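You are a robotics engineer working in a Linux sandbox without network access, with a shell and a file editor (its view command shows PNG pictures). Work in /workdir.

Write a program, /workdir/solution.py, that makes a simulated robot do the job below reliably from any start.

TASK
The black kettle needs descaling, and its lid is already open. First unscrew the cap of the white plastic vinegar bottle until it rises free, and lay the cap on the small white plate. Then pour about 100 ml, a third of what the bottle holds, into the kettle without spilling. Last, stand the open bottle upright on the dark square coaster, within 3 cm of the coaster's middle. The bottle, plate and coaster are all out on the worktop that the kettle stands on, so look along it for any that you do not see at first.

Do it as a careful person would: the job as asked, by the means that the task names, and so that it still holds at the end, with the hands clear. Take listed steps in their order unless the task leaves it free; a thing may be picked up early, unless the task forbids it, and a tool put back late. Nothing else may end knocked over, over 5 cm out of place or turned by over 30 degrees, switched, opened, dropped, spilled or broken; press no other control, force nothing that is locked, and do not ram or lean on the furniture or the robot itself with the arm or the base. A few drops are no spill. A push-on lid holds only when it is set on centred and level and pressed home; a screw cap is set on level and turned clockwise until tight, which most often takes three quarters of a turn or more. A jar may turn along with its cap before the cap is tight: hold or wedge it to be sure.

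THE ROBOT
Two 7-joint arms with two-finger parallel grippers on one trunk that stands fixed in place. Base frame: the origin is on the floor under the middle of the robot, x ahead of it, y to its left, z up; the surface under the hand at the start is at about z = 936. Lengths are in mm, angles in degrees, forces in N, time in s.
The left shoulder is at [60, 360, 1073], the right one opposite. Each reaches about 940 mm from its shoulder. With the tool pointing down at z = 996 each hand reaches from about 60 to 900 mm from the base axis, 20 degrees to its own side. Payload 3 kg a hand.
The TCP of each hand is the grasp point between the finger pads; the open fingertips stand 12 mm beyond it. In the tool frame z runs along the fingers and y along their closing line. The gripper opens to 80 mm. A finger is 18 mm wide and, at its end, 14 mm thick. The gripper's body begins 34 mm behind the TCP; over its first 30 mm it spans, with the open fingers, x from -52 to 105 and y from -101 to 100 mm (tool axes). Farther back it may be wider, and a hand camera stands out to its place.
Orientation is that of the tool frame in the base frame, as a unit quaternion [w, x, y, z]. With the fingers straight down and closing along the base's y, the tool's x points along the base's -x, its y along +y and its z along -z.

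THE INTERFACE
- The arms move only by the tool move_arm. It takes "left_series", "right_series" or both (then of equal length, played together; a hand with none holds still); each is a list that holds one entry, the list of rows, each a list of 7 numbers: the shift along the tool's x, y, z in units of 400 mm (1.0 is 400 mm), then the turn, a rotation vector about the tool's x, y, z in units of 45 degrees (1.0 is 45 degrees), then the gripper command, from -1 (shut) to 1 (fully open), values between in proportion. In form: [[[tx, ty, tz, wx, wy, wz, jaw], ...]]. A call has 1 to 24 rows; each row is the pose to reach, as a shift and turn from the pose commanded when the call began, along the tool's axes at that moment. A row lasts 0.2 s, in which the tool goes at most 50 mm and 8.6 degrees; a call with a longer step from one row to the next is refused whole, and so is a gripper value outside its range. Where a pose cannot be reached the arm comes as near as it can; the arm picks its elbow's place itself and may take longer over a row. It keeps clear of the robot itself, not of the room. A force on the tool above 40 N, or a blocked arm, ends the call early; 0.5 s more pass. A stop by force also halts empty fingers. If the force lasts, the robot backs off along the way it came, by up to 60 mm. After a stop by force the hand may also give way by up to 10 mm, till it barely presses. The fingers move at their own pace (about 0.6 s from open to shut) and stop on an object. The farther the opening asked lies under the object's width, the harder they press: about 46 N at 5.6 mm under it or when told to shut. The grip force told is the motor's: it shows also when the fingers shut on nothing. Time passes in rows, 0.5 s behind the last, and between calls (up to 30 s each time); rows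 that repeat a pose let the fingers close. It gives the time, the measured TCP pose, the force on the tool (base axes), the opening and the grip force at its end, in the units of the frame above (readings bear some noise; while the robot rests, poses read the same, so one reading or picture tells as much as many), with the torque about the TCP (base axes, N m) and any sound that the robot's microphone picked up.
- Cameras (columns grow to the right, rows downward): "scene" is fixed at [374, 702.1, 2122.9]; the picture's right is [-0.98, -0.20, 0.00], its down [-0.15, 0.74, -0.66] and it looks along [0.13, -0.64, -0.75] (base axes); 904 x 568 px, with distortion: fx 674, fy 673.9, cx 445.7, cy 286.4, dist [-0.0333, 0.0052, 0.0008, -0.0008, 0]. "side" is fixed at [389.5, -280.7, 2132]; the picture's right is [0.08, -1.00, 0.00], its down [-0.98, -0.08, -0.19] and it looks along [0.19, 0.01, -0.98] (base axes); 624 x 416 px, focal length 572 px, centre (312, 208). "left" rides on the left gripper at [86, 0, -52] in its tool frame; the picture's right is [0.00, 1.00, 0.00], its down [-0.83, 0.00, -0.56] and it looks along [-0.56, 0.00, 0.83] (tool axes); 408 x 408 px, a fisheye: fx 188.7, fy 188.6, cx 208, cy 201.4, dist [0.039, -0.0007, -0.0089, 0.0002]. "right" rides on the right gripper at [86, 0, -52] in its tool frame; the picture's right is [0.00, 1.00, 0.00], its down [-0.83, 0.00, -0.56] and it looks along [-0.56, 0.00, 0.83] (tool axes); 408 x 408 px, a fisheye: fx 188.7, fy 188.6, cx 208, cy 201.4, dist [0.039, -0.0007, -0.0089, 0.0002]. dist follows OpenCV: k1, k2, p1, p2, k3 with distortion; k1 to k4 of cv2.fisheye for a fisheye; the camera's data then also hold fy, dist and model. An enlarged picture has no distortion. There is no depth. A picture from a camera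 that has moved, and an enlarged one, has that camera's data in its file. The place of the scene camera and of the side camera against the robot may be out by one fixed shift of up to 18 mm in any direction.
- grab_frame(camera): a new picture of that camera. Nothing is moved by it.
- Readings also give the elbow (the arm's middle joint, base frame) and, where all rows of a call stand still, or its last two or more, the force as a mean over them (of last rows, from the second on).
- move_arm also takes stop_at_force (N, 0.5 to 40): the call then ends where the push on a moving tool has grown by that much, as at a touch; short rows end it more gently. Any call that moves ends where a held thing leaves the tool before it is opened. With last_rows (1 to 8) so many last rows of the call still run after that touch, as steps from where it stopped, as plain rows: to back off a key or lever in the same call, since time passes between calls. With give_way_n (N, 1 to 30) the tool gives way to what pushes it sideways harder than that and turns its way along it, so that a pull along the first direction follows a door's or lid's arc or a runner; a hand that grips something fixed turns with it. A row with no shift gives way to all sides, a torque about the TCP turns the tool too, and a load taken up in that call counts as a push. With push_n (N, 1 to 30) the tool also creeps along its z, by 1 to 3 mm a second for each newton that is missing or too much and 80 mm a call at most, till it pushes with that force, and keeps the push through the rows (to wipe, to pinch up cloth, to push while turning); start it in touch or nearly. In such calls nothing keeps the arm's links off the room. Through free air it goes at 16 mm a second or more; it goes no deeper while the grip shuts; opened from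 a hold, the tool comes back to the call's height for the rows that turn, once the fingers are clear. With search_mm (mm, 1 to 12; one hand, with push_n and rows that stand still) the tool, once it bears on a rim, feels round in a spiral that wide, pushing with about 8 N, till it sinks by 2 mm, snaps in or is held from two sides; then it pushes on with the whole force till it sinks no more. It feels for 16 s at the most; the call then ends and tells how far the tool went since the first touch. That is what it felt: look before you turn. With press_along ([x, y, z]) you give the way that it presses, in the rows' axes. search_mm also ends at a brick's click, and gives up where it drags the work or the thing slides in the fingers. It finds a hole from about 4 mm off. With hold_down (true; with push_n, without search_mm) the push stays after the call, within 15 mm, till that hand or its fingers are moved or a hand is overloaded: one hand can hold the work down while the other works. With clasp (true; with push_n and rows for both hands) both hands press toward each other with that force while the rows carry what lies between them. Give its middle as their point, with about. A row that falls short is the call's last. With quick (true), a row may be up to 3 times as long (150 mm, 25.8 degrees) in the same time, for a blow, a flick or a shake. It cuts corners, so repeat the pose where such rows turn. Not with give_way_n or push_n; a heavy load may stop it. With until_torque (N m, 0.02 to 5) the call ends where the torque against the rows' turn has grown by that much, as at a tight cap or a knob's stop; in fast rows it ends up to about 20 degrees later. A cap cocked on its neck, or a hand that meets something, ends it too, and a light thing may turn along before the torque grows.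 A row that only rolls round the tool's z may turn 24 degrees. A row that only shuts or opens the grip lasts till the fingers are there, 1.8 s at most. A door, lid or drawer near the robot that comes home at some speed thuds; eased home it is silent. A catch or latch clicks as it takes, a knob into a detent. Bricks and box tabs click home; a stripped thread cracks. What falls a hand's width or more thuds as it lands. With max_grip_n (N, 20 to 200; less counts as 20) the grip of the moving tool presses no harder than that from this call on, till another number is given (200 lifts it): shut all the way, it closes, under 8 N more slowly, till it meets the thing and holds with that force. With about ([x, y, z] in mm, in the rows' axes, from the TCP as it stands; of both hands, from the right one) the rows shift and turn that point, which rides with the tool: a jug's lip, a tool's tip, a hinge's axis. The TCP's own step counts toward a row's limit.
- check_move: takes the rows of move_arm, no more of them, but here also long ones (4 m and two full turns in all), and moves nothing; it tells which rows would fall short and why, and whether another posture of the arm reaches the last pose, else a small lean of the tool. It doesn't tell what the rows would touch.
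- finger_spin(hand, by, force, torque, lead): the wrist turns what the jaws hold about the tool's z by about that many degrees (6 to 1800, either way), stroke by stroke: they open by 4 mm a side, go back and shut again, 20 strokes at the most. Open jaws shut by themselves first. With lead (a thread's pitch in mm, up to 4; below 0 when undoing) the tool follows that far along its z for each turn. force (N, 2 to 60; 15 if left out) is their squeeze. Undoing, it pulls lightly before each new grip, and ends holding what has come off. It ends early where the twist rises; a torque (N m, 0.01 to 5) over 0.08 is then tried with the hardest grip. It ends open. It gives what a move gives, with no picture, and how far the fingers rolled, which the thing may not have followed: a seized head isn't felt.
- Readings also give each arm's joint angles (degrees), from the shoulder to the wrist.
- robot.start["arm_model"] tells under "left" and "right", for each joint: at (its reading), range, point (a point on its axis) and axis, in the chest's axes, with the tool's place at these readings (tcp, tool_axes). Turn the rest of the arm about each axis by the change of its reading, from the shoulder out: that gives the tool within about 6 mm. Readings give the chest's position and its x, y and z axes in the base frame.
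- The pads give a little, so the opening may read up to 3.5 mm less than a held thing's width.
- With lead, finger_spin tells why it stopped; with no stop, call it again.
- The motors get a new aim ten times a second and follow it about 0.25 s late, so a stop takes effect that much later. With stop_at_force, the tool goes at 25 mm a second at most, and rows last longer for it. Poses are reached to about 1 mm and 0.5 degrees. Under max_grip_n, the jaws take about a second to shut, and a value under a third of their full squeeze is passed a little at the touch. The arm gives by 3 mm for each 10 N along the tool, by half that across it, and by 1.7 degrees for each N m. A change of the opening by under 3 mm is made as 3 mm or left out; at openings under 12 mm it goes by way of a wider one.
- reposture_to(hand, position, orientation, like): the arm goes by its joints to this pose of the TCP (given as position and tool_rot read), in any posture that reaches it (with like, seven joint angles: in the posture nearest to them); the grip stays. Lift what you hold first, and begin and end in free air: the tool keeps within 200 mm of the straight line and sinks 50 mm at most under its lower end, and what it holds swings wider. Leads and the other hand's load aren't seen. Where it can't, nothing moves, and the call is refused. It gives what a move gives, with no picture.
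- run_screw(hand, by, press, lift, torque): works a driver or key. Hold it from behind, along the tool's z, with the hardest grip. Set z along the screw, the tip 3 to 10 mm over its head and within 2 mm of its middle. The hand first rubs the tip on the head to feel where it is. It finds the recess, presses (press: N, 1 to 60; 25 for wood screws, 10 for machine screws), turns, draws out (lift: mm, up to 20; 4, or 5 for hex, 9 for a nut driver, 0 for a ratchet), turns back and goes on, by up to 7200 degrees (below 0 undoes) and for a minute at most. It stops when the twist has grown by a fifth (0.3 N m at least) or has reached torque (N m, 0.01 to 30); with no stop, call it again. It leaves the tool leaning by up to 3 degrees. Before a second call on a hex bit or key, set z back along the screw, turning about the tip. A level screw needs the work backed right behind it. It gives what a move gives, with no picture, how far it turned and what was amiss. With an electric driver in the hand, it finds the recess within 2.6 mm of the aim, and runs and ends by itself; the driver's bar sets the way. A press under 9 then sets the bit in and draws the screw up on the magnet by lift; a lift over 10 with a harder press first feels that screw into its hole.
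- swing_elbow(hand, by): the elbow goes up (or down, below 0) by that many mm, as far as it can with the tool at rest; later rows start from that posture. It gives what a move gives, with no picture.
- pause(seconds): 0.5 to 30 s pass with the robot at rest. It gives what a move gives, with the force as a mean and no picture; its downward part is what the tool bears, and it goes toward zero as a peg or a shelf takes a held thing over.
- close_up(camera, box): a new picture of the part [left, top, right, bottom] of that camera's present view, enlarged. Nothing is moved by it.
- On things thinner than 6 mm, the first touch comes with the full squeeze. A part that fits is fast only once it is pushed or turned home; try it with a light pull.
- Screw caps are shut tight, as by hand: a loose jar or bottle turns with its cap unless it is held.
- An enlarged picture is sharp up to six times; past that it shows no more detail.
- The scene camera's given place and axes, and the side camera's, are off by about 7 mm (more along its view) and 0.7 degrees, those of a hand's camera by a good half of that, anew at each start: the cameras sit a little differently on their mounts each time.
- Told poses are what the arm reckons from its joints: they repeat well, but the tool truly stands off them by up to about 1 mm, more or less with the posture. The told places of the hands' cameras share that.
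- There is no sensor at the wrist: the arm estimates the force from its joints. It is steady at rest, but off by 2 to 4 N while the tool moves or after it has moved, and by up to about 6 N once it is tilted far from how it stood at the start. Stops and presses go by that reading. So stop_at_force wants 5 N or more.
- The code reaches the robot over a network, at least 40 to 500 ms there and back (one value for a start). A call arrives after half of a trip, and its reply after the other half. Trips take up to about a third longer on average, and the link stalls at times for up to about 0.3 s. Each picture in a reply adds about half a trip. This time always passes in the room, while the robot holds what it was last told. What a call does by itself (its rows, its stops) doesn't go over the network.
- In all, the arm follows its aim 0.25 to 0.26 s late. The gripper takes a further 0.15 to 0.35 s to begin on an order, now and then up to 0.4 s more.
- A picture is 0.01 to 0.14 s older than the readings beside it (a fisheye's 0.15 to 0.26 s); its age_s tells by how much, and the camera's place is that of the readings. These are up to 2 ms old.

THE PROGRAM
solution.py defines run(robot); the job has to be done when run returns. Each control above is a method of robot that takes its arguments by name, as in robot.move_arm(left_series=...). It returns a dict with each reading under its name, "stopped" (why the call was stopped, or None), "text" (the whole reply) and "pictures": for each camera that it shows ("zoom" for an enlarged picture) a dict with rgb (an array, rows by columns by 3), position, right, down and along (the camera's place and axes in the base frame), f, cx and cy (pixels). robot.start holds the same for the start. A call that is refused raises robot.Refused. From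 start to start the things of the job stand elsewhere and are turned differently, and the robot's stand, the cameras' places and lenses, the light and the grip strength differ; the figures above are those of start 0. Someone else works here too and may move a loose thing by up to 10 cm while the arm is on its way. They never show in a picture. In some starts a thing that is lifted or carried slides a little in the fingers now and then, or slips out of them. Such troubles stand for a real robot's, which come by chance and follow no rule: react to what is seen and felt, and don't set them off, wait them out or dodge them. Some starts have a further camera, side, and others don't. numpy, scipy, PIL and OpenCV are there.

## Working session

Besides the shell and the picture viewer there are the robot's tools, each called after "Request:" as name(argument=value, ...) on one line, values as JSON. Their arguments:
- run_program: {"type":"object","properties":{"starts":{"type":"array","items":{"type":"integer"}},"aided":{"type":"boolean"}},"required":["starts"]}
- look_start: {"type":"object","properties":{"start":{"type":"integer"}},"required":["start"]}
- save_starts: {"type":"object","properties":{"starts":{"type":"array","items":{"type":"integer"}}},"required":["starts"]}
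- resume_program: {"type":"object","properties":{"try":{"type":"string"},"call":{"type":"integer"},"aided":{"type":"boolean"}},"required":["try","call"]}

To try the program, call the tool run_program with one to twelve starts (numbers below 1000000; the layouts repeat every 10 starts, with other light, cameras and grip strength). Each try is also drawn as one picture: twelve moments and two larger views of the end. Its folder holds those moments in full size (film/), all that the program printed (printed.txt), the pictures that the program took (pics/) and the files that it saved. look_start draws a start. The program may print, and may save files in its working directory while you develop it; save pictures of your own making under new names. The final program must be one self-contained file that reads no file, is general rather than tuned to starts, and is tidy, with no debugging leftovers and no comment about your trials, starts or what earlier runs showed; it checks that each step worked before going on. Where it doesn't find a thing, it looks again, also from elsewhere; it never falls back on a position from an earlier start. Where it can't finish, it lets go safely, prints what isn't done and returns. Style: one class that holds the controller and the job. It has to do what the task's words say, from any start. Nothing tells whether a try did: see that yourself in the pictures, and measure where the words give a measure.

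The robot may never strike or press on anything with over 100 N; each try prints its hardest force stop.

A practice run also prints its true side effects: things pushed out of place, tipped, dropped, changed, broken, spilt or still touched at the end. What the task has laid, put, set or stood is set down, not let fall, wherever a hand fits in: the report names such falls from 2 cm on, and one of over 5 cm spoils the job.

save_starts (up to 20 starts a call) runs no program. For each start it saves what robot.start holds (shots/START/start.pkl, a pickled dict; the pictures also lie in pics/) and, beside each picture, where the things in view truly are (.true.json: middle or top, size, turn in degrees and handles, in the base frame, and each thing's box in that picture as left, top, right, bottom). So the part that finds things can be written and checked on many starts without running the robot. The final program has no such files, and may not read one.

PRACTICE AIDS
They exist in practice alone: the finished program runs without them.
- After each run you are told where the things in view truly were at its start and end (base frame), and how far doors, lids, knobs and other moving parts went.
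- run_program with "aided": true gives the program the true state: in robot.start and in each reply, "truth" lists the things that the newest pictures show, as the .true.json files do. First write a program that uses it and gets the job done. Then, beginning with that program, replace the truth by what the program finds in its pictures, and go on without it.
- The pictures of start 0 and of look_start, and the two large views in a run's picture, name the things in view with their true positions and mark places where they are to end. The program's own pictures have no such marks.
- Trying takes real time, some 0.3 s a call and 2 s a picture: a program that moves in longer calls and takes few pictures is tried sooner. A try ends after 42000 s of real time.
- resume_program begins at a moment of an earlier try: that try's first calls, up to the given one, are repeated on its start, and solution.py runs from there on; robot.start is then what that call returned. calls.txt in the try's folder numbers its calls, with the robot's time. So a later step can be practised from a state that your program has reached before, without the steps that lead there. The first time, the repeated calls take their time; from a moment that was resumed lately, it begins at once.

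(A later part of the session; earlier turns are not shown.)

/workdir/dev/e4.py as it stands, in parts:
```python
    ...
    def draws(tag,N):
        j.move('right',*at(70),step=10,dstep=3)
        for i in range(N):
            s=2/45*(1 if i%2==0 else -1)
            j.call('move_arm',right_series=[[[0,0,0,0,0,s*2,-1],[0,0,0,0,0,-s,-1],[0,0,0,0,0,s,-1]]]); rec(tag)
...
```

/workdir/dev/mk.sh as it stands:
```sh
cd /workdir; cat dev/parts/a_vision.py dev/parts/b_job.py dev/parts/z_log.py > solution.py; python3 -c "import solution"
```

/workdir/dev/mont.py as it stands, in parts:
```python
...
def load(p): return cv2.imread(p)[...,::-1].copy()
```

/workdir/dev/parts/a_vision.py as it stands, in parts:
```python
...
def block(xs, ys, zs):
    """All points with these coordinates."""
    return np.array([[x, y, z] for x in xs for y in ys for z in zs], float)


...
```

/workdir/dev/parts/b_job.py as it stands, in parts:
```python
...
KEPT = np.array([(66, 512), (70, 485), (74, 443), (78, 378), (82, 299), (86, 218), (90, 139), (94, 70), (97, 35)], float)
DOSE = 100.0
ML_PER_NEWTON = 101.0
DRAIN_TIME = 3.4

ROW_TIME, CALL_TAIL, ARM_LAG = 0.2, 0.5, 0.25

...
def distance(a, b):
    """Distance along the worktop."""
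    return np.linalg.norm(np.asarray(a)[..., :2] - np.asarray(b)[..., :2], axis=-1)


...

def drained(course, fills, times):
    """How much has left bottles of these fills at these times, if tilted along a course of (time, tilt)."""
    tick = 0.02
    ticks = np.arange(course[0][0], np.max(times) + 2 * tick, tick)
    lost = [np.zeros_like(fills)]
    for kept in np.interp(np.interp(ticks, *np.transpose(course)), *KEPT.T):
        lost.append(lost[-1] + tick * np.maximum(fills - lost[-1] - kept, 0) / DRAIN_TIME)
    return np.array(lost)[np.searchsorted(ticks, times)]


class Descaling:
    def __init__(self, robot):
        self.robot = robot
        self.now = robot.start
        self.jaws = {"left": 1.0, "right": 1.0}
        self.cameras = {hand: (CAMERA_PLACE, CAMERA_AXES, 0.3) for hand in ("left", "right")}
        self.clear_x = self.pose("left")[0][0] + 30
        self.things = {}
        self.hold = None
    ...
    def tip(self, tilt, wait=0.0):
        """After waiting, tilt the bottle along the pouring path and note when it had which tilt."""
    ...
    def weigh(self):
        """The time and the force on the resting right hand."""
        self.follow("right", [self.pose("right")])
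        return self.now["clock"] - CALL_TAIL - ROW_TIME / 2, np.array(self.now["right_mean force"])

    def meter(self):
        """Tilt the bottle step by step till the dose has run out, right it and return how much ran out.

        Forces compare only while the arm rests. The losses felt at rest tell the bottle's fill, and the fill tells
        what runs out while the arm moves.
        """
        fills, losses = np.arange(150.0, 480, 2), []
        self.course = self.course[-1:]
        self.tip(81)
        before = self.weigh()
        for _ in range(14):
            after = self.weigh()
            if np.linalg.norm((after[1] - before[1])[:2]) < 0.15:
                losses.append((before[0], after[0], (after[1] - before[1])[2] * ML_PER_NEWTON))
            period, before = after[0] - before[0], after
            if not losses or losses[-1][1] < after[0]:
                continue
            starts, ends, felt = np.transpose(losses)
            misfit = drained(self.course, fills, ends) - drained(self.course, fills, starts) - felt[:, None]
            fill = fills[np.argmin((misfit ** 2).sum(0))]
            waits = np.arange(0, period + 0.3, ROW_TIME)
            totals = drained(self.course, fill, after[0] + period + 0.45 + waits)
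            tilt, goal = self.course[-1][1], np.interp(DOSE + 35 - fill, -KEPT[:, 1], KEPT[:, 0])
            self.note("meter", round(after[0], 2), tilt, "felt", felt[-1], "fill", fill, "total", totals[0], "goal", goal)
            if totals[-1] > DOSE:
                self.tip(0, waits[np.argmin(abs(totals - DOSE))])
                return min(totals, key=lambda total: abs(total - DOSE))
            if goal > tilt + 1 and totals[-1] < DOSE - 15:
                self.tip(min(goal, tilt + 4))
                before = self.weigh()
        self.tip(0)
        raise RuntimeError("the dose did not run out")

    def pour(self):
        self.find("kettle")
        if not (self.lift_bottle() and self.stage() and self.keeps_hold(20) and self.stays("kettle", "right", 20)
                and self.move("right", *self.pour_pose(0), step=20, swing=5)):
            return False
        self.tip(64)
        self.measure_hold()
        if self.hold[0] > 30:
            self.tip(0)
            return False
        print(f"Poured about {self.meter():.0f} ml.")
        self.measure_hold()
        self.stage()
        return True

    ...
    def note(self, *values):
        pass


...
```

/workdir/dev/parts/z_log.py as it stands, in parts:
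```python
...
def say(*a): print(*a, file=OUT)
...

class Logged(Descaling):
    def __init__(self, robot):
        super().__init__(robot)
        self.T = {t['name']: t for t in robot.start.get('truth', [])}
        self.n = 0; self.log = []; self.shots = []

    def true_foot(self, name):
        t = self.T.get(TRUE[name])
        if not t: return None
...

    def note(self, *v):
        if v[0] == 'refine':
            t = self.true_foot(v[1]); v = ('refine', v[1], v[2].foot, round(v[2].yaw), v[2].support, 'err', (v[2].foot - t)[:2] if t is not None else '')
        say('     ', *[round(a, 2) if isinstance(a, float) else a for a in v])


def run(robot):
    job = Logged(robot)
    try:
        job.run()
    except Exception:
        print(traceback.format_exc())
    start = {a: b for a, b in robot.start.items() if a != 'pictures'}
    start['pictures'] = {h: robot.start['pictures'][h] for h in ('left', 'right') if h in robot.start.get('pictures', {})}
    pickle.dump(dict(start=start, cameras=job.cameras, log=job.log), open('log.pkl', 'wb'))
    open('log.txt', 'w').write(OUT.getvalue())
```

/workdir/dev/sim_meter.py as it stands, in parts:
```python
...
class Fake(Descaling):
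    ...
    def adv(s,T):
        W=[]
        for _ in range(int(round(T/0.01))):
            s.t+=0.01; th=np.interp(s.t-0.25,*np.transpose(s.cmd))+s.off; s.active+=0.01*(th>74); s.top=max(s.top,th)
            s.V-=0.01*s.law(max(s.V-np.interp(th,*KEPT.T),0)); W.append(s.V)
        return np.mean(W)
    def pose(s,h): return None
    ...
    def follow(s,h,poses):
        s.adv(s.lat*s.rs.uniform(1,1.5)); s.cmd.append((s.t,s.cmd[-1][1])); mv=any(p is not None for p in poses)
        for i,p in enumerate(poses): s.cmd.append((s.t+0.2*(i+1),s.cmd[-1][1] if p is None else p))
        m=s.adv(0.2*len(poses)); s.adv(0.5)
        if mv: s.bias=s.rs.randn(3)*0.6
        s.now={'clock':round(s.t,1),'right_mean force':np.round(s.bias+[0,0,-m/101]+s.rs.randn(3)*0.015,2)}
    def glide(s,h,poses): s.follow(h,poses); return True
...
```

```bash
cd /workdir; cat runs/006_start6/printed.txt | cut -c1-220 | head -70; echo; cat runs/007_start6/printed.txt | cut -c1-220 | head -80
```

```text
0 z 1007.4 1007.4 drift [-0.01 -0.02  0.01] diff [-0.55  0.12  3.14 -0.03 -0.07  0.09] [-0.43  0.04  2.25] 80.0 29.6
1 z 1009.3 1009.1 drift [0. 0. 0.] diff [-0.22 -0.5   4.1   0.12  0.19  0.01] [-0.2  -0.34  2.98] 80.0 40.4
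2 z 1008.8 1008.9 drift [-0.01  0.    0.  ] diff [-0.44 -0.45  3.03 -0.12 -0.01  0.03] [-0.32 -0.33  2.2 ] 80.0 50.8
3 z 1009.7 1009.7 drift [ 0.   -0.02  0.01] diff [ 0.42 -0.05  3.89 -0.03 -0.08  0.01] [ 0.26 -0.04  2.38] 75.2 61.7
4 z 1008.1 1008.1 drift [0.   0.   0.01] diff [-0.25 -0.5   2.67 -0.09 -0.08  0.02] [-0.14 -0.27  1.86] 75.2 72.5
5 z 1009.0 1009.4 drift [-0.01  0.02  0.01] diff [-0.25 -0.04  2.96  0.03 -0.07 -0.04] [-0.23 -0.1   1.77] 75.2 83.5
```

```bash
cd /workdir; cat runs/005_start6/solution.py | tail -60; python3 - <<'E'
import json
L=json.load(open('runs/005_start6/log.json'))
print(type(L), len(L))
for e in L[:200]: print(str(e)[:250])
E
cat runs/005_start6/calls.txt | tail -70
```

```text
class Job:
    def __init__(s,robot):
        s.robot=robot; s.now=robot.start; s.jaw={'left':1.,'right':1.}
        s.T={t['name']:t for t in robot.start.get('truth',[])}
    def call(s,name,**k):
        r=getattr(s.robot,name)(**k)
        if 'right_position' in r: s.now=r
        for t in r.get('truth',[]): s.T[t['name']]=t
        if r.get('stopped'): print('  STOP',name,r['stopped'])
        for key in r:
            if 'short' in key: print('  ',key,r[key])
        return r
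    def pose(s,h):
        w,x,y,z=s.now[h+'_tool_rot']; return np.array(s.now[h+'_position']),Rot.from_quat([x,y,z,w]).as_matrix()
    def show(s,tag,h='right'):
        n=s.now; print(tag,'t',n['clock'],n[h+'_position'],'F',n[h+'_ft_force'],n.get(h+'_mean force'),'T',n[h+'_wrist_torque'],'w',n[h+'_gripper_width'],n[h+'_gripper_force'],'q',n[h+'_joint angles'])
    def follow(s,h,poses,**k):
        for i in range(0,len(poses),24):
            p0,R0=s.pose(h)
            rows=[[*(R0.T@(p-p0)/400),*(np.degrees(Rot.from_matrix(R0.T@R).as_rotvec())/45),s.jaw[h]] for p,R in poses[i:i+24]]
            r=s.call('move_arm',**{h+'_series':[[[float(v) for v in row] for row in rows]]},**k)
            if r['stopped']: return r
        return r
    def move(s,h,p=None,R=None,step=35,dstep=7,**k):
        p0,R0=s.pose(h); p=p0 if p is None else np.array(p,float); R=R0 if R is None else R
        rv=Rot.from_matrix(R0.T@R).as_rotvec()
        n=int(np.ceil(max(np.linalg.norm(p-p0)/step,np.degrees(np.linalg.norm(rv))/dstep,1)))
        w=np.minimum(1,np.minimum(np.arange(1,n+3),np.arange(n+2,0,-1))/2.0) if n>1 else np.ones(1)
        u=np.cumsum(w)/w.sum()
        return s.follow(h,[(p0+(p-p0)*t,R0@Rot.from_rotvec(rv*t).as_matrix()) for t in u],**k)
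    def grip(s,h,jaw,**k):
        s.jaw[h]=jaw
        return s.call('move_arm',**{h+'_series':[[[0,0,0,0,0,0,jaw]]*2]},**k)
    def repost(s,h,p,R,like):
        x,y,z,w=Rot.from_matrix(R).as_quat()
        return s.call('reposture_to',hand=h,position=[float(v) for v in p],orientation=[w,x,y,z],like=[float(v) for v in like])
    def weigh(s,tag,sec=1.5):
        s.call('pause',seconds=sec); s.show(tag)
    def zoom(s,cam,P,half):
        c=s.robot.start['pictures'][cam]
        d=np.array(P)-c['position']; z=d@c['along']
        u=c['cx']+c['f']*(d@c['right'])/z; v=c['cy']+c['f']*(d@c['down'])/z; h=c['f']*half/z
        H,W=c['rgb'].shape[:2]
        return s.call('close_up',camera=cam,box=[int(max(0,u-h)),int(max(0,v-h)),int(min(W,u+h)),int(min(H,v+h))])
import json
def run(robot):
    j=Job(robot); j.jaw={'left':1,'right':-1}; L=[]
    def rec(tag):
        n=j.now; p,R=j.pose('right'); t=np.degrees(np.arctan2(np.hypot(*R[:2,0]),R[2,0]))
        L.append([tag,n['clock'],t,n['right_ft_force'],n.get('right_mean force'),n['right_wrist_torque'],n['right_joint angles'],n['right_position']])
    def roll(d,still=0):
        j.call('move_arm',right_series=[[[0,0,0,0,0,-d/45,-1]]*(1+still)]); rec('roll%g'%d)
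    def wait(n,sec=0.5):
        for i in range(n): j.call('pause',seconds=sec); rec('p')
    j.move('right',j.pose('right')[0]+UP*22+[-5,0,0],step=10); wait(2)
    for d in (1,1,-1,-1,2,-2,0.3,0.3,-0.3,-0.3,0,0,4,-4): roll(d); wait(2)
    for d in (1,-1,1,-1): roll(d,3); wait(2)
    roll(7); wait(3); roll(8); wait(40)
    roll(-8); wait(3)
    json.dump(L,open('log.json','w'))
<class 'list'> 105
['p', 110.4, 70.21452198085777, [0.8, 1.9, -3.7], [0.77, 1.94, -3.65], [-0.51, -0.47, 0.1], [6.4, 22.8, 1.0, 95.3, -82.0, 105.4, -130.9], [671.2, -505.0, 1181.5]]
['p', 111.5, 70.21452198085777, [0.7, 1.9, -3.7], [0.75, 1.94, -3.65], [-0.5, -0.47, 0.08], [6.4, 22.8, 1.0, 95.3, -82.0, 105.4, -130.9], [671.2, -505.1, 1181.5]]
['roll1', 112.4, 71.28886627503525, [0.9, 1.7, -4.2], None, [-0.61, -0.43, 0.07], [6.4, 22.8, 1.0, 95.3, -82.0, 105.4, -132.1], [671.2, -505.2, 1181.0]]
['p', 113.5, 71.30277100707133, [1.0, 1.6, -4.1], [1.0, 1.64, -4.15], [-0.59, -0.45, 0.09], [6.4, 22.8, 1.0, 95.2, -82.0, 105.3, -132.1], [671.3, -505.2, 1182.1]]
['p', 114.7, 71.30277100707133, [1.0, 1.7, -4.2], [0.99, 1.65, -4.15], [-0.62, -0.44, 0.09], [6.4, 22.8, 1.0, 95.2, -82.0, 105.3, -132.1], [671.3, -505.1, 1182.0]]
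['roll1', 115.5, 71.85376088945951, [0.6, 1.3, -4.1], None, [-0.58, -0.33, 0.03], [6.4, 22.8, 1.0, 95.2, -82.1, 105.4, -132.7], [671.4, -505.2, 1182.4]]
['p', 116.6, 71.85376088945951, [0.6, 1.4, -4.2], [0.6, 1.33, -4.14], [-0.61, -0.35, 0.03], [6.4, 22.8, 1.0, 95.2, -82.1, 105.4, -132.8], [671.4, -505.2, 1182.3]]
['p', 117.8, 71.85376088945951, [0.6, 1.3, -4.1], [0.61, 1.34, -4.13], [-0.58, -0.33, 0.03], [6.4, 22.8, 1.0, 95.2, -82.1, 105.4, -132.8], [671.4, -505.2, 1182.3]]
['roll-1', 118.6, 71.50122457414972, [0.8, 1.9, -4.1], None, [-0.57, -0.34, 0.03], [6.4, 22.9, 0.9, 95.3, -82.2, 105.5, -132.2], [671.5, -505.3, 1181.6]]
['p', 119.8, 71.44054470154765, [0.9, 1.9, -4.2], [0.79, 1.88, -4.09], [-0.58, -0.35, 0.04], [6.4, 22.9, 0.9, 95.3, -82.2, 105.5, -132.2], [671.4, -505.3, 1181.6]]
['p', 121.0, 71.44054470154765, [0.8, 1.9, -4.1], [0.8, 1.89, -4.09], [-0.57, -0.35, 0.04], [6.4, 22.9, 0.9, 95.3, -82.2, 105.5, -132.2], [671.4, -505.3, 1181.6]]
['roll-1', 121.9, 70.133848240686, [1.0, 1.5, -3.9], None, [-0.47, -0.36, -0.05], [6.4, 22.9, 0.9, 95.2, -82.0, 105.4, -130.9], [671.6, -505.3, 1181.7]]
['p', 123.0, 70.21452198085777, [0.9, 1.5, -3.9], [0.95, 1.46, -3.94], [-0.48, -0.37, -0.03], [6.4, 22.9, 0.9, 95.2, -82.0, 105.4, -131.0], [671.6, -505.3, 1181.8]]
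['p', 124.1, 70.21452198085777, [0.9, 1.4, -4.0], [0.94, 1.44, -3.94], [-0.49, -0.38, -0.03], [6.4, 22.9, 0.9, 95.2, -82.0, 105.4, -131.0], [671.6, -505.3, 1181.8]]
['roll2', 125.0, 71.9401849578003, [0.6, 1.7, -3.6], None, [-0.41, -0.29, 0.01], [6.4, 22.9, 0.9, 95.2, -82.2, 105.4, -132.8], [671.7, -505.4, 1182.2]]
['p', 126.1, 71.9401849578003, [0.5, 1.7, -3.5], [0.52, 1.71, -3.6], [-0.45, -0.29, 0.01], [6.4, 22.9, 0.9, 95.2, -82.1, 105.4, -132.8], [671.7, -505.4, 1182.1]]
['p', 127.2, 71.9401849578003, [0.5, 1.7, -3.6], [0.54, 1.71, -3.6], [-0.44, -0.28, -0.01], [6.4, 22.9, 0.9, 95.2, -82.1, 105.4, -132.7], [671.7, -505.4, 1182.1]]
['roll-2', 128.1, 70.29521542079725, [1.8, 2.1, -4.4], None, [-0.49, -0.32, -0.07], [6.5, 22.8, 0.9, 95.2, -82.0, 105.4, -131.1], [671.4, -505.3, 1182.3]]
['p', 129.2, 70.29288599098676, [1.8, 2.0, -4.3], [1.84, 2.17, -4.37], [-0.45, -0.35, -0.04], [6.4, 22.9, 0.9, 95.2, -82.0, 105.4, -131.1], [671.4, -505.4, 1181.8]]
['p', 130.3, 70.29288599098676, [1.8, 2.0, -4.3], [1.78, 2.0, -4.33], [-0.44, -0.32, -0.06], [6.4, 22.9, 0.9, 95.2, -82.0, 105.4, -131.1], [671.4, -505.4, 1181.8]]
['roll0.3', 131.2, 70.29288599098676, [1.8, 2.0, -4.4], None, [-0.46, -0.32, -0.04], [6.4, 22.9, 0.9, 95.2, -82.0, 105.4, -131.1], [671.4, -505.4, 1181.8]]
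['p', 132.3, 70.29288599098676, [1.8, 2.0, -4.4], [1.78, 1.98, -4.35], [-0.47, -0.34, -0.05], [6.4, 22.9, 0.9, 95.2, -82.0, 105.4, -131.1], [671.4, -505.4, 1181.8]]
['p', 133.5, 70.29288599098676, [1.8, 2.0, -4.3], [1.77, 1.99, -4.36], [-0.46, -0.33, -0.05], [6.4, 22.9, 0.9, 95.2, -82.0, 105.4, -131.1], [671.4, -505.4, 1181.8]]
['roll0.3', 134.3, 71.01694341340894, [1.6, 1.8, -4.4], None, [-0.49, -0.35, -0.07], [6.5, 22.9, 0.8, 95.2, -82.2, 105.5, -131.8], [671.5, -505.5, 1182.1]]
['p', 135.4, 70.85768924869723, [1.6, 1.8, -4.4], [1.56, 1.83, -4.39], [-0.5, -0.35, -0.08], [6.5, 22.9, 0.8, 95.2, -82.1, 105.5, -131.8], [671.5, -505.4, 1182.0]]
['p', 136.6, 70.85768924869723, [1.6, 1.8, -4.4], [1.58, 1.84, -4.38], [-0.5, -0.35, -0.06], [6.5, 22.9, 0.8, 95.2, -82.1, 105.5, -131.8], [671.5, -505.4, 1182.1]]
['roll-0.3', 137.4, 70.29521542079725, [0.8, 1.6, -4.9], None, [-0.56, -0.32, -0.01], [6.4, 22.8, 0.8, 95.1, -82.0, 105.4, -131.2], [671.6, -505.5, 1182.5]]
['p', 138.6, 70.37357851890401, [0.8, 1.7, -5.2], [0.81, 1.69, -5.11], [-0.57, -0.32, 0.0], [6.5, 22.9, 0.8, 95.1, -82.0, 105.4, -131.3], [671.7, -505.5, 1182.3]]
['p', 139.7, 70.37357851890401, [0.8, 1.7, -5.1], [0.79, 1.68, -5.12], [-0.56, -0.31, 0.0], [6.5, 22.9, 0.8, 95.1, -82.0, 105.4, -131.3], [671.7, -505.5, 1182.4]]
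['roll-0.3', 140.6, 70.37357851890401, [0.7, 1.7, -5.1], None, [-0.57, -0.33, -0.01], [6.5, 22.9, 0.8, 95.1, -82.0, 105.4, -131.3], [671.7, -505.5, 1182.3]]
['p', 141.7, 70.37357851890401, [0.7, 1.7, -5.1], [0.77, 1.69, -5.12], [-0.55, -0.34, 0.0], [6.5, 22.9, 0.8, 95.1, -82.0, 105.4, -131.3], [671.7, -505.5, 1182.3]]
['p', 142.9, 70.37357851890401, [0.8, 1.7, -5.1], [0.77, 1.68, -5.13], [-0.55, -0.34, -0.02], [6.5, 22.9, 0.8, 95.1, -82.0, 105.4, -131.3], [671.7, -505.5, 1182.3]]
['roll0', 143.7, 70.37357851890401, [0.8, 1.7, -5.1], [0.77, 1.67, -5.13], [-0.56, -0.32, 0.01], [6.5, 22.9, 0.8, 95.1, -82.0, 105.4, -131.3], [671.7, -505.5, 1182.3]]
['p', 144.8, 70.37357851890401, [0.8, 1.7, -5.1], [0.76, 1.69, -5.12], [-0.57, -0.32, 0.01], [6.5, 22.9, 0.8, 95.1, -82.0, 105.4, -131.3], [671.7, -505.5, 1182.3]]
['p', 146.0, 70.37357851890401, [0.8, 1.7, -5.2], [0.74, 1.68, -5.12], [-0.57, -0.32, 0.0], [6.5, 22.9, 0.8, 95.1, -82.0, 105.4, -131.3], [671.7, -505.5, 1182.3]]
['roll0', 146.8, 70.37357851890401, [0.8, 1.7, -5.1], [0.74, 1.68, -5.13], [-0.55, -0.32, 0.0], [6.5, 22.9, 0.8, 95.1, -82.0, 105.4, -131.3], [671.7, -505.5, 1182.3]]
['p', 148.0, 70.37357851890401, [0.7, 1.8, -5.1], [0.74, 1.7, -5.13], [-0.57, -0.33, 0.01], [6.5, 22.9, 0.8, 95.1, -82.0, 105.4, -131.3], [671.7, -505.5, 1182.3]]
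['p', 149.1, 70.37357851890401, [0.7, 1.7, -5.2], [0.75, 1.72, -5.13], [-0.55, -0.32, 0.01], [6.5, 22.9, 0.8, 95.1, -82.0, 105.4, -131.3], [671.7, -505.5, 1182.3]]
['roll4', 150.0, 74.15133727787261, [1.1, 2.4, -4.3], None, [-0.49, -0.38, 0.09], [6.5, 22.9, 0.9, 95.2, -82.1, 105.5, -135.0], [671.4, -505.3, 1182.2]]
['p', 151.1, 74.07224212573884, [1.1, 2.3, -4.2], [1.09, 2.35, -4.23], [-0.49, -0.35, 0.09], [6.5, 22.9, 0.8, 95.2, -82.1, 105.5, -134.9], [671.4, -505.4, 1182.1]]
['p', 152.3, 74.07224212573884, [1.1, 2.4, -4.2], [1.09, 2.35, -4.21], [-0.47, -0.36, 0.09], [6.5, 22.9, 0.8, 95.2, -82.1, 105.5, -134.9], [671.4, -505.3, 1182.1]]
['roll-4', 153.1, 70.3093233160353, [1.5, 2.2, -3.0], None, [-0.37, -0.42, -0.14], [6.5, 22.8, 0.8, 95.1, -81.9, 105.3, -131.2], [671.4, -505.5, 1182.4]]
['p', 154.3, 70.29521542079725, [1.6, 2.1, -3.0], [1.56, 2.15, -3.01], [-0.37, -0.41, -0.13], [6.5, 22.8, 0.8, 95.1, -81.9, 105.4, -131.2], [671.4, -505.5, 1182.3]]
['p', 155.4, 70.29521542079725, [1.6, 2.1, -3.1], [1.56, 2.13, -3.02], [-0.4, -0.41, -0.12], [6.5, 22.8, 0.8, 95.1, -81.9, 105.3, -131.2], [671.4, -505.5, 1182.3]]
['roll1', 156.8, 71.01694341340894, [0.9, 2.2, -2.8], [0.81, 2.16, -2.81], [-0.41, -0.42, 0.01], [6.5, 22.9, 0.7, 95.2, -82.0, 105.4, -131.8], [671.5, -505.5, 1181.6]]
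['p', 158.0, 71.01694341340894, [0.8, 2.1, -2.8], [0.81, 2.19, -2.78], [-0.41, -0.43, 0.02], [6.5, 22.9, 0.7, 95.2, -82.0, 105.4, -131.8], [671.5, -505.6, 1181.6]]
['p', 159.1, 71.01694341340894, [0.8, 2.2, -2.8], [0.82, 2.19, -2.77], [-0.4, -0.44, 0.02], [6.5, 22.9, 0.7, 95.2, -82.0, 105.4, -131.8], [671.5, -505.5, 1181.6]]
['roll-1', 160.6, 70.3093233160353, [1.4, 2.1, -3.4], [1.35, 2.1, -3.32], [-0.55, -0.36, -0.02], [6.5, 22.9, 0.7, 95.1, -81.9, 105.3, -131.1], [671.6, -505.6, 1182.0]]
['p', 161.7, 70.3093233160353, [1.4, 2.2, -3.4], [1.36, 2.09, -3.35], [-0.53, -0.37, -0.03], [6.5, 22.9, 0.7, 95.1, -81.9, 105.3, -131.1], [671.6, -505.6, 1182.0]]
['p', 162.8, 70.3093233160353, [1.3, 2.1, -3.4], [1.35, 2.1, -3.35], [-0.53, -0.37, -0.04], [6.5, 22.9, 0.7, 95.1, -81.9, 105.3, -131.1], [671.6, -505.6, 1182.0]]
['roll1', 164.3, 70.95238495422025, [1.8, 2.6, -3.6], [1.69, 2.51, -3.61], [-0.57, -0.4, -0.07], [6.6, 22.8, 0.7, 95.3, -82.0, 105.5, -131.7], [670.9, -505.1, 1182.3]]
['p', 165.4, 70.95238495422025, [1.7, 2.5, -3.6], [1.71, 2.53, -3.6], [-0.56, -0.4, -0.07], [6.6, 22.8, 0.7, 95.3, -82.0, 105.4, -131.7], [670.9, -505.1, 1182.3]]
['p', 166.6, 70.95238495422025, [1.8, 2.6, -3.6], [1.72, 2.53, -3.6], [-0.55, -0.41, -0.07], [6.6, 22.8, 0.7, 95.3, -82.0, 105.4, -131.7], [670.9, -505.1, 1182.3]]
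['roll-1', 168.0, 70.35967255177296, [1.4, 1.9, -3.3], [1.49, 1.92, -3.43], [-0.6, -0.39, -0.05], [6.6, 22.9, 0.7, 95.3, -82.1, 105.5, -131.2], [671.1, -505.3, 1181.7]]
['p', 169.2, 70.35967255177296, [1.6, 1.9, -3.4], [1.48, 1.93, -3.42], [-0.61, -0.37, -0.08], [6.6, 22.9, 0.7, 95.3, -82.1, 105.5, -131.2], [671.1, -505.3, 1181.8]]
['p', 170.3, 70.35967255177296, [1.5, 1.9, -3.4], [1.48, 1.93, -3.41], [-0.61, -0.38, -0.06], [6.6, 22.9, 0.7, 95.3, -82.1, 105.5, -131.2], [671.1, -505.3, 1181.7]]
['roll7', 171.1, 77.17331281725791, [2.4, 1.5, -3.2], None, [-0.46, -0.39, 0.03], [6.6, 22.9, 0.7, 95.3, -82.1, 105.5, -137.9], [671.2, -505.6, 1181.6]]
['p', 172.3, 76.9474349168348, [2.2, 1.6, -3.2], [2.22, 1.54, -3.2], [-0.45, -0.41, 0.05], [6.6, 22.9, 0.7, 95.3, -82.1, 105.5, -137.8], [671.1, -505.5, 1181.7]]
['p', 173.4, 76.9474349168348, [2.2, 1.5, -3.2], [2.24, 1.52, -3.18], [-0.46, -0.39, 0.05], [6.6, 22.9, 0.7, 95.3, -82.1, 105.5, -137.8], [671.1, -505.5, 1181.7]]
['p', 174.6, 76.9474349168348, [2.3, 1.5, -3.2], [2.23, 1.52, -3.18], [-0.46, -0.38, 0.03], [6.6, 22.9, 0.7, 95.3, -82.1, 105.5, -137.8], [671.1, -505.5, 1181.7]]
['roll8', 175.4, 84.76733165891272, [1.0, 1.3, -4.8], None, [-0.58, -0.24, 0.15], [6.5, 22.8, 0.8, 95.2, -82.1, 105.4, -145.7], [671.3, -505.6, 1182.3]]
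['p', 176.5, 84.94283103531642, [0.9, 1.3, -4.2], [0.86, 1.27, -4.17], [-0.55, -0.25, 0.1], [6.5, 22.9, 0.8, 95.2, -82.0, 105.4, -145.7], [671.3, -505.6, 1181.6]]
['p', 177.7, 84.94283103531642, [0.9, 1.3, -4.0], [0.88, 1.26, -4.06], [-0.55, -0.25, 0.1], [6.5, 22.9, 0.8, 95.2, -82.0, 105.4, -145.7], [671.3, -505.6, 1181.7]]
['p', 178.8, 84.94283103531642, [0.9, 1.2, -4.0], [0.88, 1.27, -3.99], [-0.54, -0.27, 0.1], [6.5, 22.9, 0.8, 95.2, -82.0, 105.4, -145.7], [671.3, -505.6, 1181.7]]
['p', 179.9, 84.94283103531642, [0.9, 1.3, -3.9], [0.88, 1.27, -3.93], [-0.53, -0.26, 0.1], [6.5, 22.9, 0.8, 95.2, -82.0, 105.4, -145.7], [671.3, -505.6, 1181.7]]
['p', 181.1, 84.94283103531642, [0.9, 1.3, -3.9], [0.86, 1.26, -3.89], [-0.54, -0.27, 0.11], [6.5, 22.9, 0.8, 95.2, -82.0, 105.4, -145.7], [671.3, -505.6, 1181.7]]
['p', 182.2, 84.94283103531642, [0.9, 1.2, -3.8], [0.87, 1.25, -3.85], [-0.53, -0.25, 0.11], [6.5, 22.9, 0.8, 95.2, -82.0, 105.4, -145.7], [671.3, -505.6, 1181.7]]
['p', 183.4, 84.94283103531642, [0.9, 1.3, -3.8], [0.88, 1.26, -3.83], [-0.53, -0.26, 0.11], [6.5, 22.9, 0.8, 95.2, -82.0, 105.4, -145.7], [671.3, -505.6, 1181.7]]
['p', 184.5, 84.94283103531642, [0.9, 1.2, -3.8], [0.9, 1.26, -3.8], [-0.53, -0.26, 0.12], [6.5, 22.9, 0.8, 95.2, -82.0, 105.4, -145.7], [671.3, -505.6, 1181.7]]
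['p', 185.7, 84.94283103531642, [0.9, 1.2, -3.8], [0.91, 1.26, -3.79], [-0.51, -0.25, 0.11], [6.5, 22.9, 0.8, 95.2, -82.0, 105.4, -145.7], [671.3, -505.6, 1181.7]]
['p', 186.8, 84.94283103531642, [0.9, 1.2, -3.8], [0.9, 1.27, -3.79], [-0.54, -0.25, 0.09], [6.5, 22.9, 0.8, 95.2, -82.0, 105.4, -145.7], [671.3, -505.6, 1181.7]]
['p', 187.9, 84.94283103531642, [0.9, 1.2, -3.8], [0.9, 1.26, -3.79], [-0.54, -0.27, 0.11], [6.5, 22.9, 0.8, 95.2, -82.0, 105.4, -145.7], [671.3, -505.6, 1181.7]]
['p', 189.1, 84.94283103531642, [0.9, 1.3, -3.8], [0.91, 1.25, -3.79], [-0.54, -0.25, 0.1], [6.5, 22.9, 0.8, 95.2, -82.0, 105.4, -145.7], [671.3, -505.6, 1181.7]]
['p', 190.2, 84.94283103531642, [0.9, 1.2, -3.8], [0.92, 1.25, -3.77], [-0.54, -0.24, 0.11], [6.5, 22.9, 0.8, 95.2, -82.0, 105.4, -145.7], [671.3, -505.6, 1181.7]]
['p', 191.3, 84.94283103531642, [1.0, 1.3, -3.8], [0.91, 1.25, -3.77], [-0.53, -0.25, 0.11], [6.5, 22.9, 0.8, 95.2, -82.0, 105.4, -145.7], [671.3, -505.6, 1181.7]]
['p', 192.5, 84.94283103531642, [0.9, 1.3, -3.7], [0.91, 1.25, -3.79], [-0.53, -0.25, 0.11], [6.5, 22.9, 0.8, 95.2, -82.0, 105.4, -145.7], [671.3, -505.6, 1181.7]]
['p', 193.6, 84.94283103531642, [0.9, 1.2, -3.7], [0.91, 1.25, -3.78], [-0.55, -0.23, 0.11], [6.5, 22.9, 0.8, 95.2, -82.0, 105.4, -145.7], [671.3, -505.6, 1181.7]]
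['p', 194.7, 84.94283103531642, [1.0, 1.2, -3.8], [0.91, 1.24, -3.77], [-0.54, -0.25, 0.09], [6.5, 22.9, 0.8, 95.2, -82.0, 105.4, -145.7], [671.3, -505.6, 1181.7]]
['p', 195.9, 84.94283103531642, [0.9, 1.2, -3.7], [0.9, 1.23, -3.76], [-0.54, -0.25, 0.12], [6.5, 22.9, 0.8, 95.2, -82.0, 105.4, -145.7], [671.3, -505.6, 1181.7]]
['p', 197.1, 84.94283103531642, [0.8, 1.2, -3.7], [0.89, 1.24, -3.76], [-0.54, -0.26, 0.12], [6.5, 22.9, 0.8, 95.2, -82.0, 105.4, -145.7], [671.3, -505.6, 1181.7]]
['p', 198.2, 84.94283103531642, [0.9, 1.3, -3.8], [0.89, 1.25, -3.76], [-0.54, -0.26, 0.11], [6.5, 22.9, 0.8, 95.2, -82.0, 105.4, -145.7], [671.3, -505.6, 1181.7]]
['p', 199.3, 84.94283103531642, [0.9, 1.3, -3.7], [0.88, 1.26, -3.75], [-0.53, -0.25, 0.1], [6.5, 22.9, 0.8, 95.2, -82.0, 105.4, -145.7], [671.3, -505.6, 1181.7]]
['p', 200.5, 84.94283103531642, [0.9, 1.3, -3.8], [0.89, 1.27, -3.76], [-0.53, -0.26, 0.1], [6.5, 22.9, 0.8, 95.2, -82.0, 105.4, -145.7], [671.3, -505.6, 1181.7]]
['p', 201.6, 84.94283103531642, [0.9, 1.3, -3.8], [0.89, 1.26, -3.78], [-0.54, -0.24, 0.1], [6.5, 22.9, 0.8, 95.2, -82.0, 105.4, -145.7], [671.3, -505.6, 1181.7]]
['p', 202.8, 84.94283103531642, [0.9, 1.3, -3.7], [0.88, 1.25, -3.76], [-0.54, -0.26, 0.11], [6.5, 22.9, 0.8, 95.2, -82.0, 105.4, -145.7], [671.3, -505.6, 1181.7]]
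['p', 203.9, 84.94283103531642, [0.8, 1.2, -3.7], [0.87, 1.25, -3.75], [-0.53, -0.26, 0.11], [6.5, 22.9, 0.8, 95.2, -82.0, 105.4, -145.7], [671.3, -505.6, 1181.7]]
['p', 205.0, 84.94283103531642, [0.9, 1.3, -3.7], [0.84, 1.25, -3.74], [-0.52, -0.24, 0.1], [6.5, 22.9, 0.8, 95.2, -82.0, 105.4, -145.7], [671.3, -505.6, 1181.7]]
['p', 206.2, 84.94283103531642, [0.9, 1.3, -3.7], [0.85, 1.26, -3.74], [-0.52, -0.25, 0.13], [6.5, 22.9, 0.8, 95.2, -82.0, 105.4, -145.7], [671.3, -505.6, 1181.7]]
['p', 207.3, 84.94283103531642, [0.9, 1.3, -3.8], [0.82, 1.26, -3.76], [-0.54, -0.24, 0.12], [6.5, 22.9, 0.8, 95.2, -82.0, 105.4, -145.7], [671.3, -505.6, 1181.7]]
['p', 208.5, 84.94283103531642, [0.8, 1.3, -3.8], [0.82, 1.24, -3.76], [-0.56, -0.25, 0.1], [6.5, 22.9, 0.8, 95.2, -82.0, 105.4, -145.7], [671.3, -505.6, 1181.7]]
['p', 209.6, 84.94283103531642, [0.9, 1.3, -3.8], [0.82, 1.25, -3.77], [-0.53, -0.23, 0.11], [6.5, 22.9, 0.8, 95.2, -82.0, 105.4, -145.7], [671.3, -505.6, 1181.7]]
['p', 210.7, 84.94283103531642, [0.8, 1.3, -3.8], [0.8, 1.27, -3.78], [-0.54, -0.25, 0.12], [6.5, 22.9, 0.8, 95.2, -82.0, 105.4, -145.7], [671.3, -505.6, 1181.7]]
['p', 211.9, 84.94283103531642, [0.8, 1.3, -3.8], [0.8, 1.26, -3.77], [-0.53, -0.23, 0.11], [6.5, 22.9, 0.8, 95.2, -82.0, 105.4, -145.7], [671.3, -505.6, 1181.7]]
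['p', 213.0, 84.94283103531642, [0.8, 1.2, -3.8], [0.8, 1.29, -3.79], [-0.52, -0.24, 0.14], [6.5, 22.9, 0.8, 95.2, -82.0, 105.4, -145.7], [671.3, -505.6, 1181.7]]
['p', 214.2, 84.94283103531642, [0.7, 1.3, -3.8], [0.79, 1.29, -3.77], [-0.52, -0.24, 0.13], [6.5, 22.9, 0.8, 95.2, -82.0, 105.4, -145.7], [671.3, -505.6, 1181.7]]
['p', 215.3, 84.94283103531642, [0.8, 1.3, -3.8], [0.78, 1.3, -3.78], [-0.53, -0.23, 0.12], [6.5, 22.9, 0.8, 95.2, -82.0, 105.4, -145.7], [671.3, -505.6, 1181.7]]
['p', 216.4, 84.94283103531642, [0.8, 1.3, -3.8], [0.78, 1.3, -3.77], [-0.52, -0.25, 0.13], [6.5, 22.9, 0.8, 95.2, -82.0, 105.4, -145.7], [671.3, -505.6, 1181.7]]
['p', 217.6, 84.94283103531642, [0.8, 1.3, -3.8], [0.78, 1.31, -3.78], [-0.53, -0.25, 0.12], [6.5, 22.9, 0.8, 95.2, -82.0, 105.4, -145.7], [671.3, -505.6, 1181.7]]
['p', 218.7, 84.94283103531642, [0.8, 1.3, -3.7], [0.79, 1.3, -3.8], [-0.53, -0.25, 0.12], [6.5, 22.9, 0.8, 95.2, -82.0, 105.4, -145.7], [671.3, -505.6, 1181.7]]
['p', 219.9, 84.94283103531642, [0.8, 1.3, -3.8], [0.8, 1.28, -3.8], [-0.52, -0.22, 0.13], [6.5, 22.9, 0.8, 95.2, -82.0, 105.4, -145.7], [671.3, -505.6, 1181.7]]
['p', 221.0, 84.94283103531642, [0.8, 1.3, -3.8], [0.8, 1.27, -3.78], [-0.51, -0.24, 0.14], [6.5, 22.9, 0.8, 95.2, -82.0, 105.4, -145.7], [671.3, -505.6, 1181.7]]
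['roll-8', 221.9, 77.28238413836333, [-0.5, 2.4, -3.6], None, [-0.43, -0.29, 0.3], [6.7, 22.8, 0.5, 95.1, -81.9, 105.3, -138.2], [671.3, -505.7, 1182.4]]
['p', 223.1, 77.44284524074044, [-0.5, 2.3, -3.6], [-0.38, 2.38, -3.64], [-0.43, -0.29, 0.33], [6.7, 22.8, 0.6, 95.2, -81.9, 105.3, -138.3], [671.5, -506.0, 1182.2]]
['p', 224.2, 77.44284524074044, [-0.4, 2.4, -3.6], [-0.4, 2.37, -3.64], [-0.43, -0.29, 0.3], [6.7, 22.8, 0.6, 95.2, -81.9, 105.3, -138.2], [671.5, -506.0, 1182.2]]
['p', 225.3, 77.44284524074044, [-0.4, 2.3, -3.6], [-0.39, 2.37, -3.63], [-0.44, -0.29, 0.32], [6.7, 22.8, 0.6, 95.2, -81.9, 105.3, -138.3], [671.5, -506.0, 1182.2]]
92 146.8 s move_arm
93 148.0 s pause
94 149.1 s pause
95 150.0 s move_arm
96 151.1 s pause
97 152.3 s pause
98 153.1 s move_arm
99 154.3 s pause
100 155.4 s pause
101 156.8 s move_arm
102 158.0 s pause
103 159.1 s pause
104 160.6 s move_arm
105 161.7 s pause
106 162.8 s pause
107 164.3 s move_arm
108 165.4 s pause
109 166.6 s pause
110 168.0 s move_arm
111 169.2 s pause
112 170.3 s pause
113 171.1 s move_arm
114 172.3 s pause
115 173.4 s pause
116 174.6 s pause
117 175.4 s move_arm
118 176.5 s pause
119 177.7 s pause
120 178.8 s pause
121 179.9 s pause
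122 181.1 s pause
123 182.2 s pause
124 183.4 s pause
125 184.5 s pause
126 185.7 s pause
127 186.8 s pause
128 187.9 s pause
129 189.1 s pause
130 190.2 s pause
131 191.3 s pause
132 192.5 s pause
133 193.6 s pause
134 194.7 s pause
135 195.9 s pause
136 197.1 s pause
137 198.2 s pause
138 199.3 s pause
139 200.5 s pause
140 201.6 s pause
141 202.8 s pause
142 203.9 s pause
143 205.0 s pause
144 206.2 s pause
145 207.3 s pause
146 208.5 s pause
147 209.6 s pause
148 210.7 s pause
149 211.9 s pause
150 213.0 s pause
151 214.2 s pause
152 215.3 s pause
153 216.4 s pause
154 217.6 s pause
155 218.7 s pause
156 219.9 s pause
157 221.0 s pause
158 221.9 s move_arm
159 223.1 s pause
160 224.2 s pause
161 225.3 s pause
```

```bash
cd /workdir; cp dev/parts/b_job.py dev/parts/b_job_v2.txt; python3 - <<'E'
import re
p='dev/parts/b_job.py'; s=open(p).read()
a=s.index('def drained('); b=s.index('class Descaling')
s=s[:a]+'''def drained(course, times):
    """For each of the GUESSES, how much has left a bottle by these times if tilted along a course of (time, tilt)."""
    fills, drain_times = GUESSES.T
    tick = 0.04
    ticks = np.arange(course[0][0], np.max(times) + 2 * tick, tick)
    lost = [np.zeros_like(fills)]
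    for kept in np.interp(np.interp(ticks, *np.transpose(course)), *KEPT.T):
        lost.append(lost[-1] + tick * np.maximum(fills - lost[-1] - kept, 0) / drain_times)
    return np.array(lost)[np.searchsorted(ticks, times)]


def credence(course, rests):
    """How likely each of the GUESSES is, given rests with (time, force) readings that each have their own offset."""
    misfit = (np.log(GUESSES[:, 1] / DRAIN_TIME) / 0.2) ** 2
    for rest in rests:
        times, forces = zip(*rest)
        gaps = drained(course, times) - np.array(forces)[:, 2:] * ML_PER_NEWTON
        misfit = misfit + len(rest) * gaps.var(0) / WEIGHING_NOISE ** 2
    odds = np.exp((misfit.min() - misfit) / 2)
    return odds / odds.sum()


'''+s[b:]
s=s.replace('''DRAIN_TIME = 3.4
''','''WEIGHING_NOISE = 2.5
MOST_OVER_LIP = 70.0

# What stands over the lip drains away exponentially. A guess is a fill of the bottle and the time constant of that.
DRAIN_TIME = 3.6
GUESSES = block(np.arange(130, 480, 2), DRAIN_TIME * np.geomspace(0.4, 1.8, 14), [0])[:, :2]
''')
a=s.index('    def meter(self):'); b=s.index('    def pour(self):')
s=s[:a]+'''    def meter(self):
        """Tilt the bottle step by step till the dose has run out, right it and return how much ran out.

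        Forces compare only while the arm rests. The losses felt at rest tell the bottle's fill and how fast it
        drains, and these tell what runs out while the arm moves.
        """
        self.course = self.course[-1:]
        self.tip(81)
        rests = [[self.weigh()]]
        for _ in range(20):
            (earlier, old_force), (time, force) = rests[-1][-1], self.weigh()
            if distance(force, old_force) > 0.2:
                rests.append([])
            rests[-1].append((time, force))
            odds, period = credence(self.course, rests), time - earlier
            waits = np.arange(0, period + 0.3, ROW_TIME)
            lost = drained(self.course, time + period + RIGHTING_TIME + waits)
            totals, tilt = lost @ odds, self.course[-1][1]
            left = GUESSES[:, 0] - lost[0]
            most = left @ odds + min(20, 1.5 * np.sqrt(np.cov(left, aweights=odds, ddof=0)))
            self.note("meter", round(time, 2), tilt, "total", totals[0], "guess", odds @ GUESSES, "most", most)
            if totals[-1] > DOSE - 3:
                self.tip(0, waits[np.argmin(abs(totals - DOSE))])
                return min(totals, key=lambda total: abs(total - DOSE))
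            goal = np.interp(min(MOST_OVER_LIP, DOSE + 20 - totals[0]) - most, -KEPT[:, 1], KEPT[:, 0])
            if goal > tilt + 0.8 and (len(rests[-1]) >= 4 or totals[0] < 10):
                self.tip(min(goal, tilt + 3))
                rests.append([self.weigh()])
        self.tip(0)
        raise RuntimeError("the dose did not run out")

'''+s[b:]
s=s.replace("ROW_TIME, CALL_TAIL, ARM_LAG = 0.2, 0.5, 0.25","ROW_TIME, CALL_TAIL, ARM_LAG, RIGHTING_TIME = 0.2, 0.5, 0.25, 0.45")
open(p,'w').write(s)
p='dev/sim_meter.py'; s=open(p).read()
s=s.replace("s.law(max(s.V-np.interp(th,*KEPT.T),0))","s.law(max(s.V-(300+s.k*(np.interp(th,*KEPT.T)-300)),0))").replace("s.top=0\n","s.top=0; s.k=1+rs.randn()*0.07\n").replace("rs.randn(3)*0.015","rs.randn(3)*0.022")
s=s.replace("'top',R","'sd',R[...,0].std().round(1),'top',R")
open(p,'w').write(s)
E
sh dev/mk.sh; cd dev; time python3 sim_meter.py
```

```text
lin3.4 mean [103. 102. 100.  98. 100.  97.  99. 101. 101.] min/max 80.0 124.0 time [23.5 23.7 19.3 20.4 18.7 17.1 15.  14.8 13. ] sd 9.0 top 93.0
lin2.5 mean [103. 100.  95. 105. 104.  99. 103. 104.  98.] min/max 80.0 125.0 time [23.2 21.2 18.4 21.7 18.7 17.  17.1 16.6 13. ] sd 9.8 top 93.1
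lin4.5 mean [ 96. 104.  96. 104.  96.  94. 100. 104. 107.] min/max 80.0 123.0 time [25.  23.3 20.4 19.8 18.7 17.8 16.7 15.1 15. ] sd 8.9 top 93.8
pow1.5 mean [103. 100. 102.  91. 104. 106. 104. 108. 105.] min/max 56.0 132.0 time [24.1 24.  19.6 17.5 19.5 19.1 16.5 16.6 13.5] sd 12.0 top 94.2
pow2 mean [107. 105. 106. 108. 102. 114. 107. 112. 107.] min/max 85.0 145.0 time [25.4 21.9 21.  21.  20.  20.8 18.5 16.3 15. ] sd 12.4 top 94.6
real	0m45.297s
user	0m45.251s
sys	0m0.143s
```

```bash
cd /workdir
python3 - <<'E'
p='dev/parts/z_log.py'; s=open(p).read()
s=s.replace("class Logged(Descaling):","DRAWS = 80\nDRY = False\n\n\nclass Logged(Descaling):")
s=s.replace('''    def note(self, *v):''','''    def draws(self):
        p, R = self.pose('right'); F = []
        for i in range(DRAWS):
            self.robot.move_arm(right_series=[[[0, 0, 0, a / 45, 0, 0, -1] for a in (1.5, 0, -1.5, 0)]]) if False else None
            r = self.robot.move_arm(right_series=[[[0, 0, 0, a / 45, 0, 0, -1] for a in (1.5, 0, -1.5, 0, 0, 0)]])
            F.append([*r['right_ft_force'], *r['right_wrist_torque']])
        if DRAWS:
            self.now = r; F = np.array(F); self.shots.append(F)
            say('     DRAWS', *F.mean(0).round(3), 'sd', *F.std(0).round(2), 'corr', np.corrcoef(F[1:, 2], F[:-1, 2])[0, 1].round(2), r['right_joint angles'])

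    def stage(self):
        ok = super().stage()
        if len(self.shots) < 2 and ok: self.draws()
        return ok

    def meter(self):
        if DRY:
            self.tip(0); return 0
        return super().meter()

    def note(self, *v):''')
s=s.replace("            self.robot.move_arm(right_series=[[[0, 0, 0, a / 45, 0, 0, -1] for a in (1.5, 0, -1.5, 0)]]) if False else None\n","")
s=s.replace("log=job.log)","log=job.log, course=job.course, draws=job.shots)")
s=s.replace("DRAWS = 80\nDRY = False","DRAWS = 0\nDRY = True")
open(p,'w').write(s)
E
sh dev/mk.sh
```

```text
(no output)
```

Request:
run_program(starts=[20,23], aided=true)

```text
start 20: the program ran to its end; ended at 147 s after 62 calls; force stops 0; side effects: none; picture: runs/012_start20/film.png
truly, at the start (base frame, mm): white vinegar bottle middle [597.0, -189.0, 1030.0], turned -43.0 degrees; used plate middle [537.0, 141.0, 944.0], turned -121.0 degrees; electric kettle middle [837.0, -521.0, 1050.0], turned -105.0 degrees; slate coaster middle [656.0, -63.0, 939.0], turned -77.0 degrees; lid middle [597.0, -189.0, 1119.0], turned -43.0 degrees; kettle lid middle [831.0, -542.0, 1208.0], turned to 82.0 degrees (shut 0.0, open 82.0)
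truly, at the end (base frame, mm): white vinegar bottle middle [667.0, -64.0, 1036.0], turned -25.0 degrees; used plate middle [537.0, 141.0, 944.0], turned -121.0 degrees; electric kettle middle [837.0, -521.0, 1050.0], turned -105.0 degrees; slate coaster middle [656.0, -63.0, 939.0], turned -77.0 degrees; lid middle [538.0, 138.0, 952.0], turned -153.0 degrees; dryer water tank middle [504.0, -88.0, 774.0], turned -90.0 degrees
truly, parts that move: kettle lid turns from 0 (shut) to 82 (open) degrees: 82 at the start, 82 to 82 on the way, 82 at the end; tumble dryer programme dial turns from 0 (shut) to 300 (open) degrees: -0 at the start, -0 to -0 on the way, -0 at the end; kettle switch turns from 0 (shut) to 14 (open) degrees: 0 at the start, 0 to 0 on the way, 0 at the end; washing machine programme dial turns from 0 (shut) to 315 (open) degrees: -0 at the start, -0 to -0 on the way, -0 at the end
Poured about 0 ml.
Done.

start 23: the program ran to its end; ended at 158 s after 77 calls; force stops 0; side effects: none; picture: runs/012_start23/film.png
truly, at the start (base frame, mm): white vinegar bottle middle [479.0, -286.0, 1030.0], turned 24.0 degrees; used plate middle [422.0, 109.0, 944.0], turned -72.0 degrees; electric kettle middle [787.0, -570.0, 1050.0], turned -105.0 degrees; slate coaster middle [520.0, -119.0, 939.0], turned 45.0 degrees; lid middle [479.0, -286.0, 1119.0], turned 24.0 degrees
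truly, at the end (base frame, mm): white vinegar bottle middle [524.0, -127.0, 1036.0], turned 40.0 degrees; used plate middle [422.0, 109.0, 944.0], turned -72.0 degrees; electric kettle middle [787.0, -570.0, 1050.0], turned -105.0 degrees; slate coaster middle [520.0, -119.0, 939.0], turned 45.0 degrees; lid middle [422.0, 109.0, 952.0], turned -80.0 degrees; dryer water tank middle [454.0, -138.0, 774.0], turned -90.0 degrees
truly, parts that move: tumble dryer programme dial turns from 0 (shut) to 300 (open) degrees: -0 at the start, -0 to -0 on the way, -0 at the end; washing machine start button slides from 0 (shut) to 2 (open) mm: -0 at the start, -0 to -0 on the way, -0 at the end; kettle switch turns from 0 (shut) to 14 (open) degrees: 0 at the start, 0 to 0 on the way, 0 at the end; washing machine programme dial turns from 0 (shut) to 315 (open) degrees: -0 at the start, -0 to -0 on the way, -0 at the end; washing machine soap drawer slides from 0 (shut) to 190 (open) mm: 0 at the start, 0 to 0 on the way, 0 at the end; kettle lid turns from 0 (shut) to 82 (open) degrees: 82 at the start, 82 to 82 on the way, 82 at the end
Poured about 0 ml.
Done.
```

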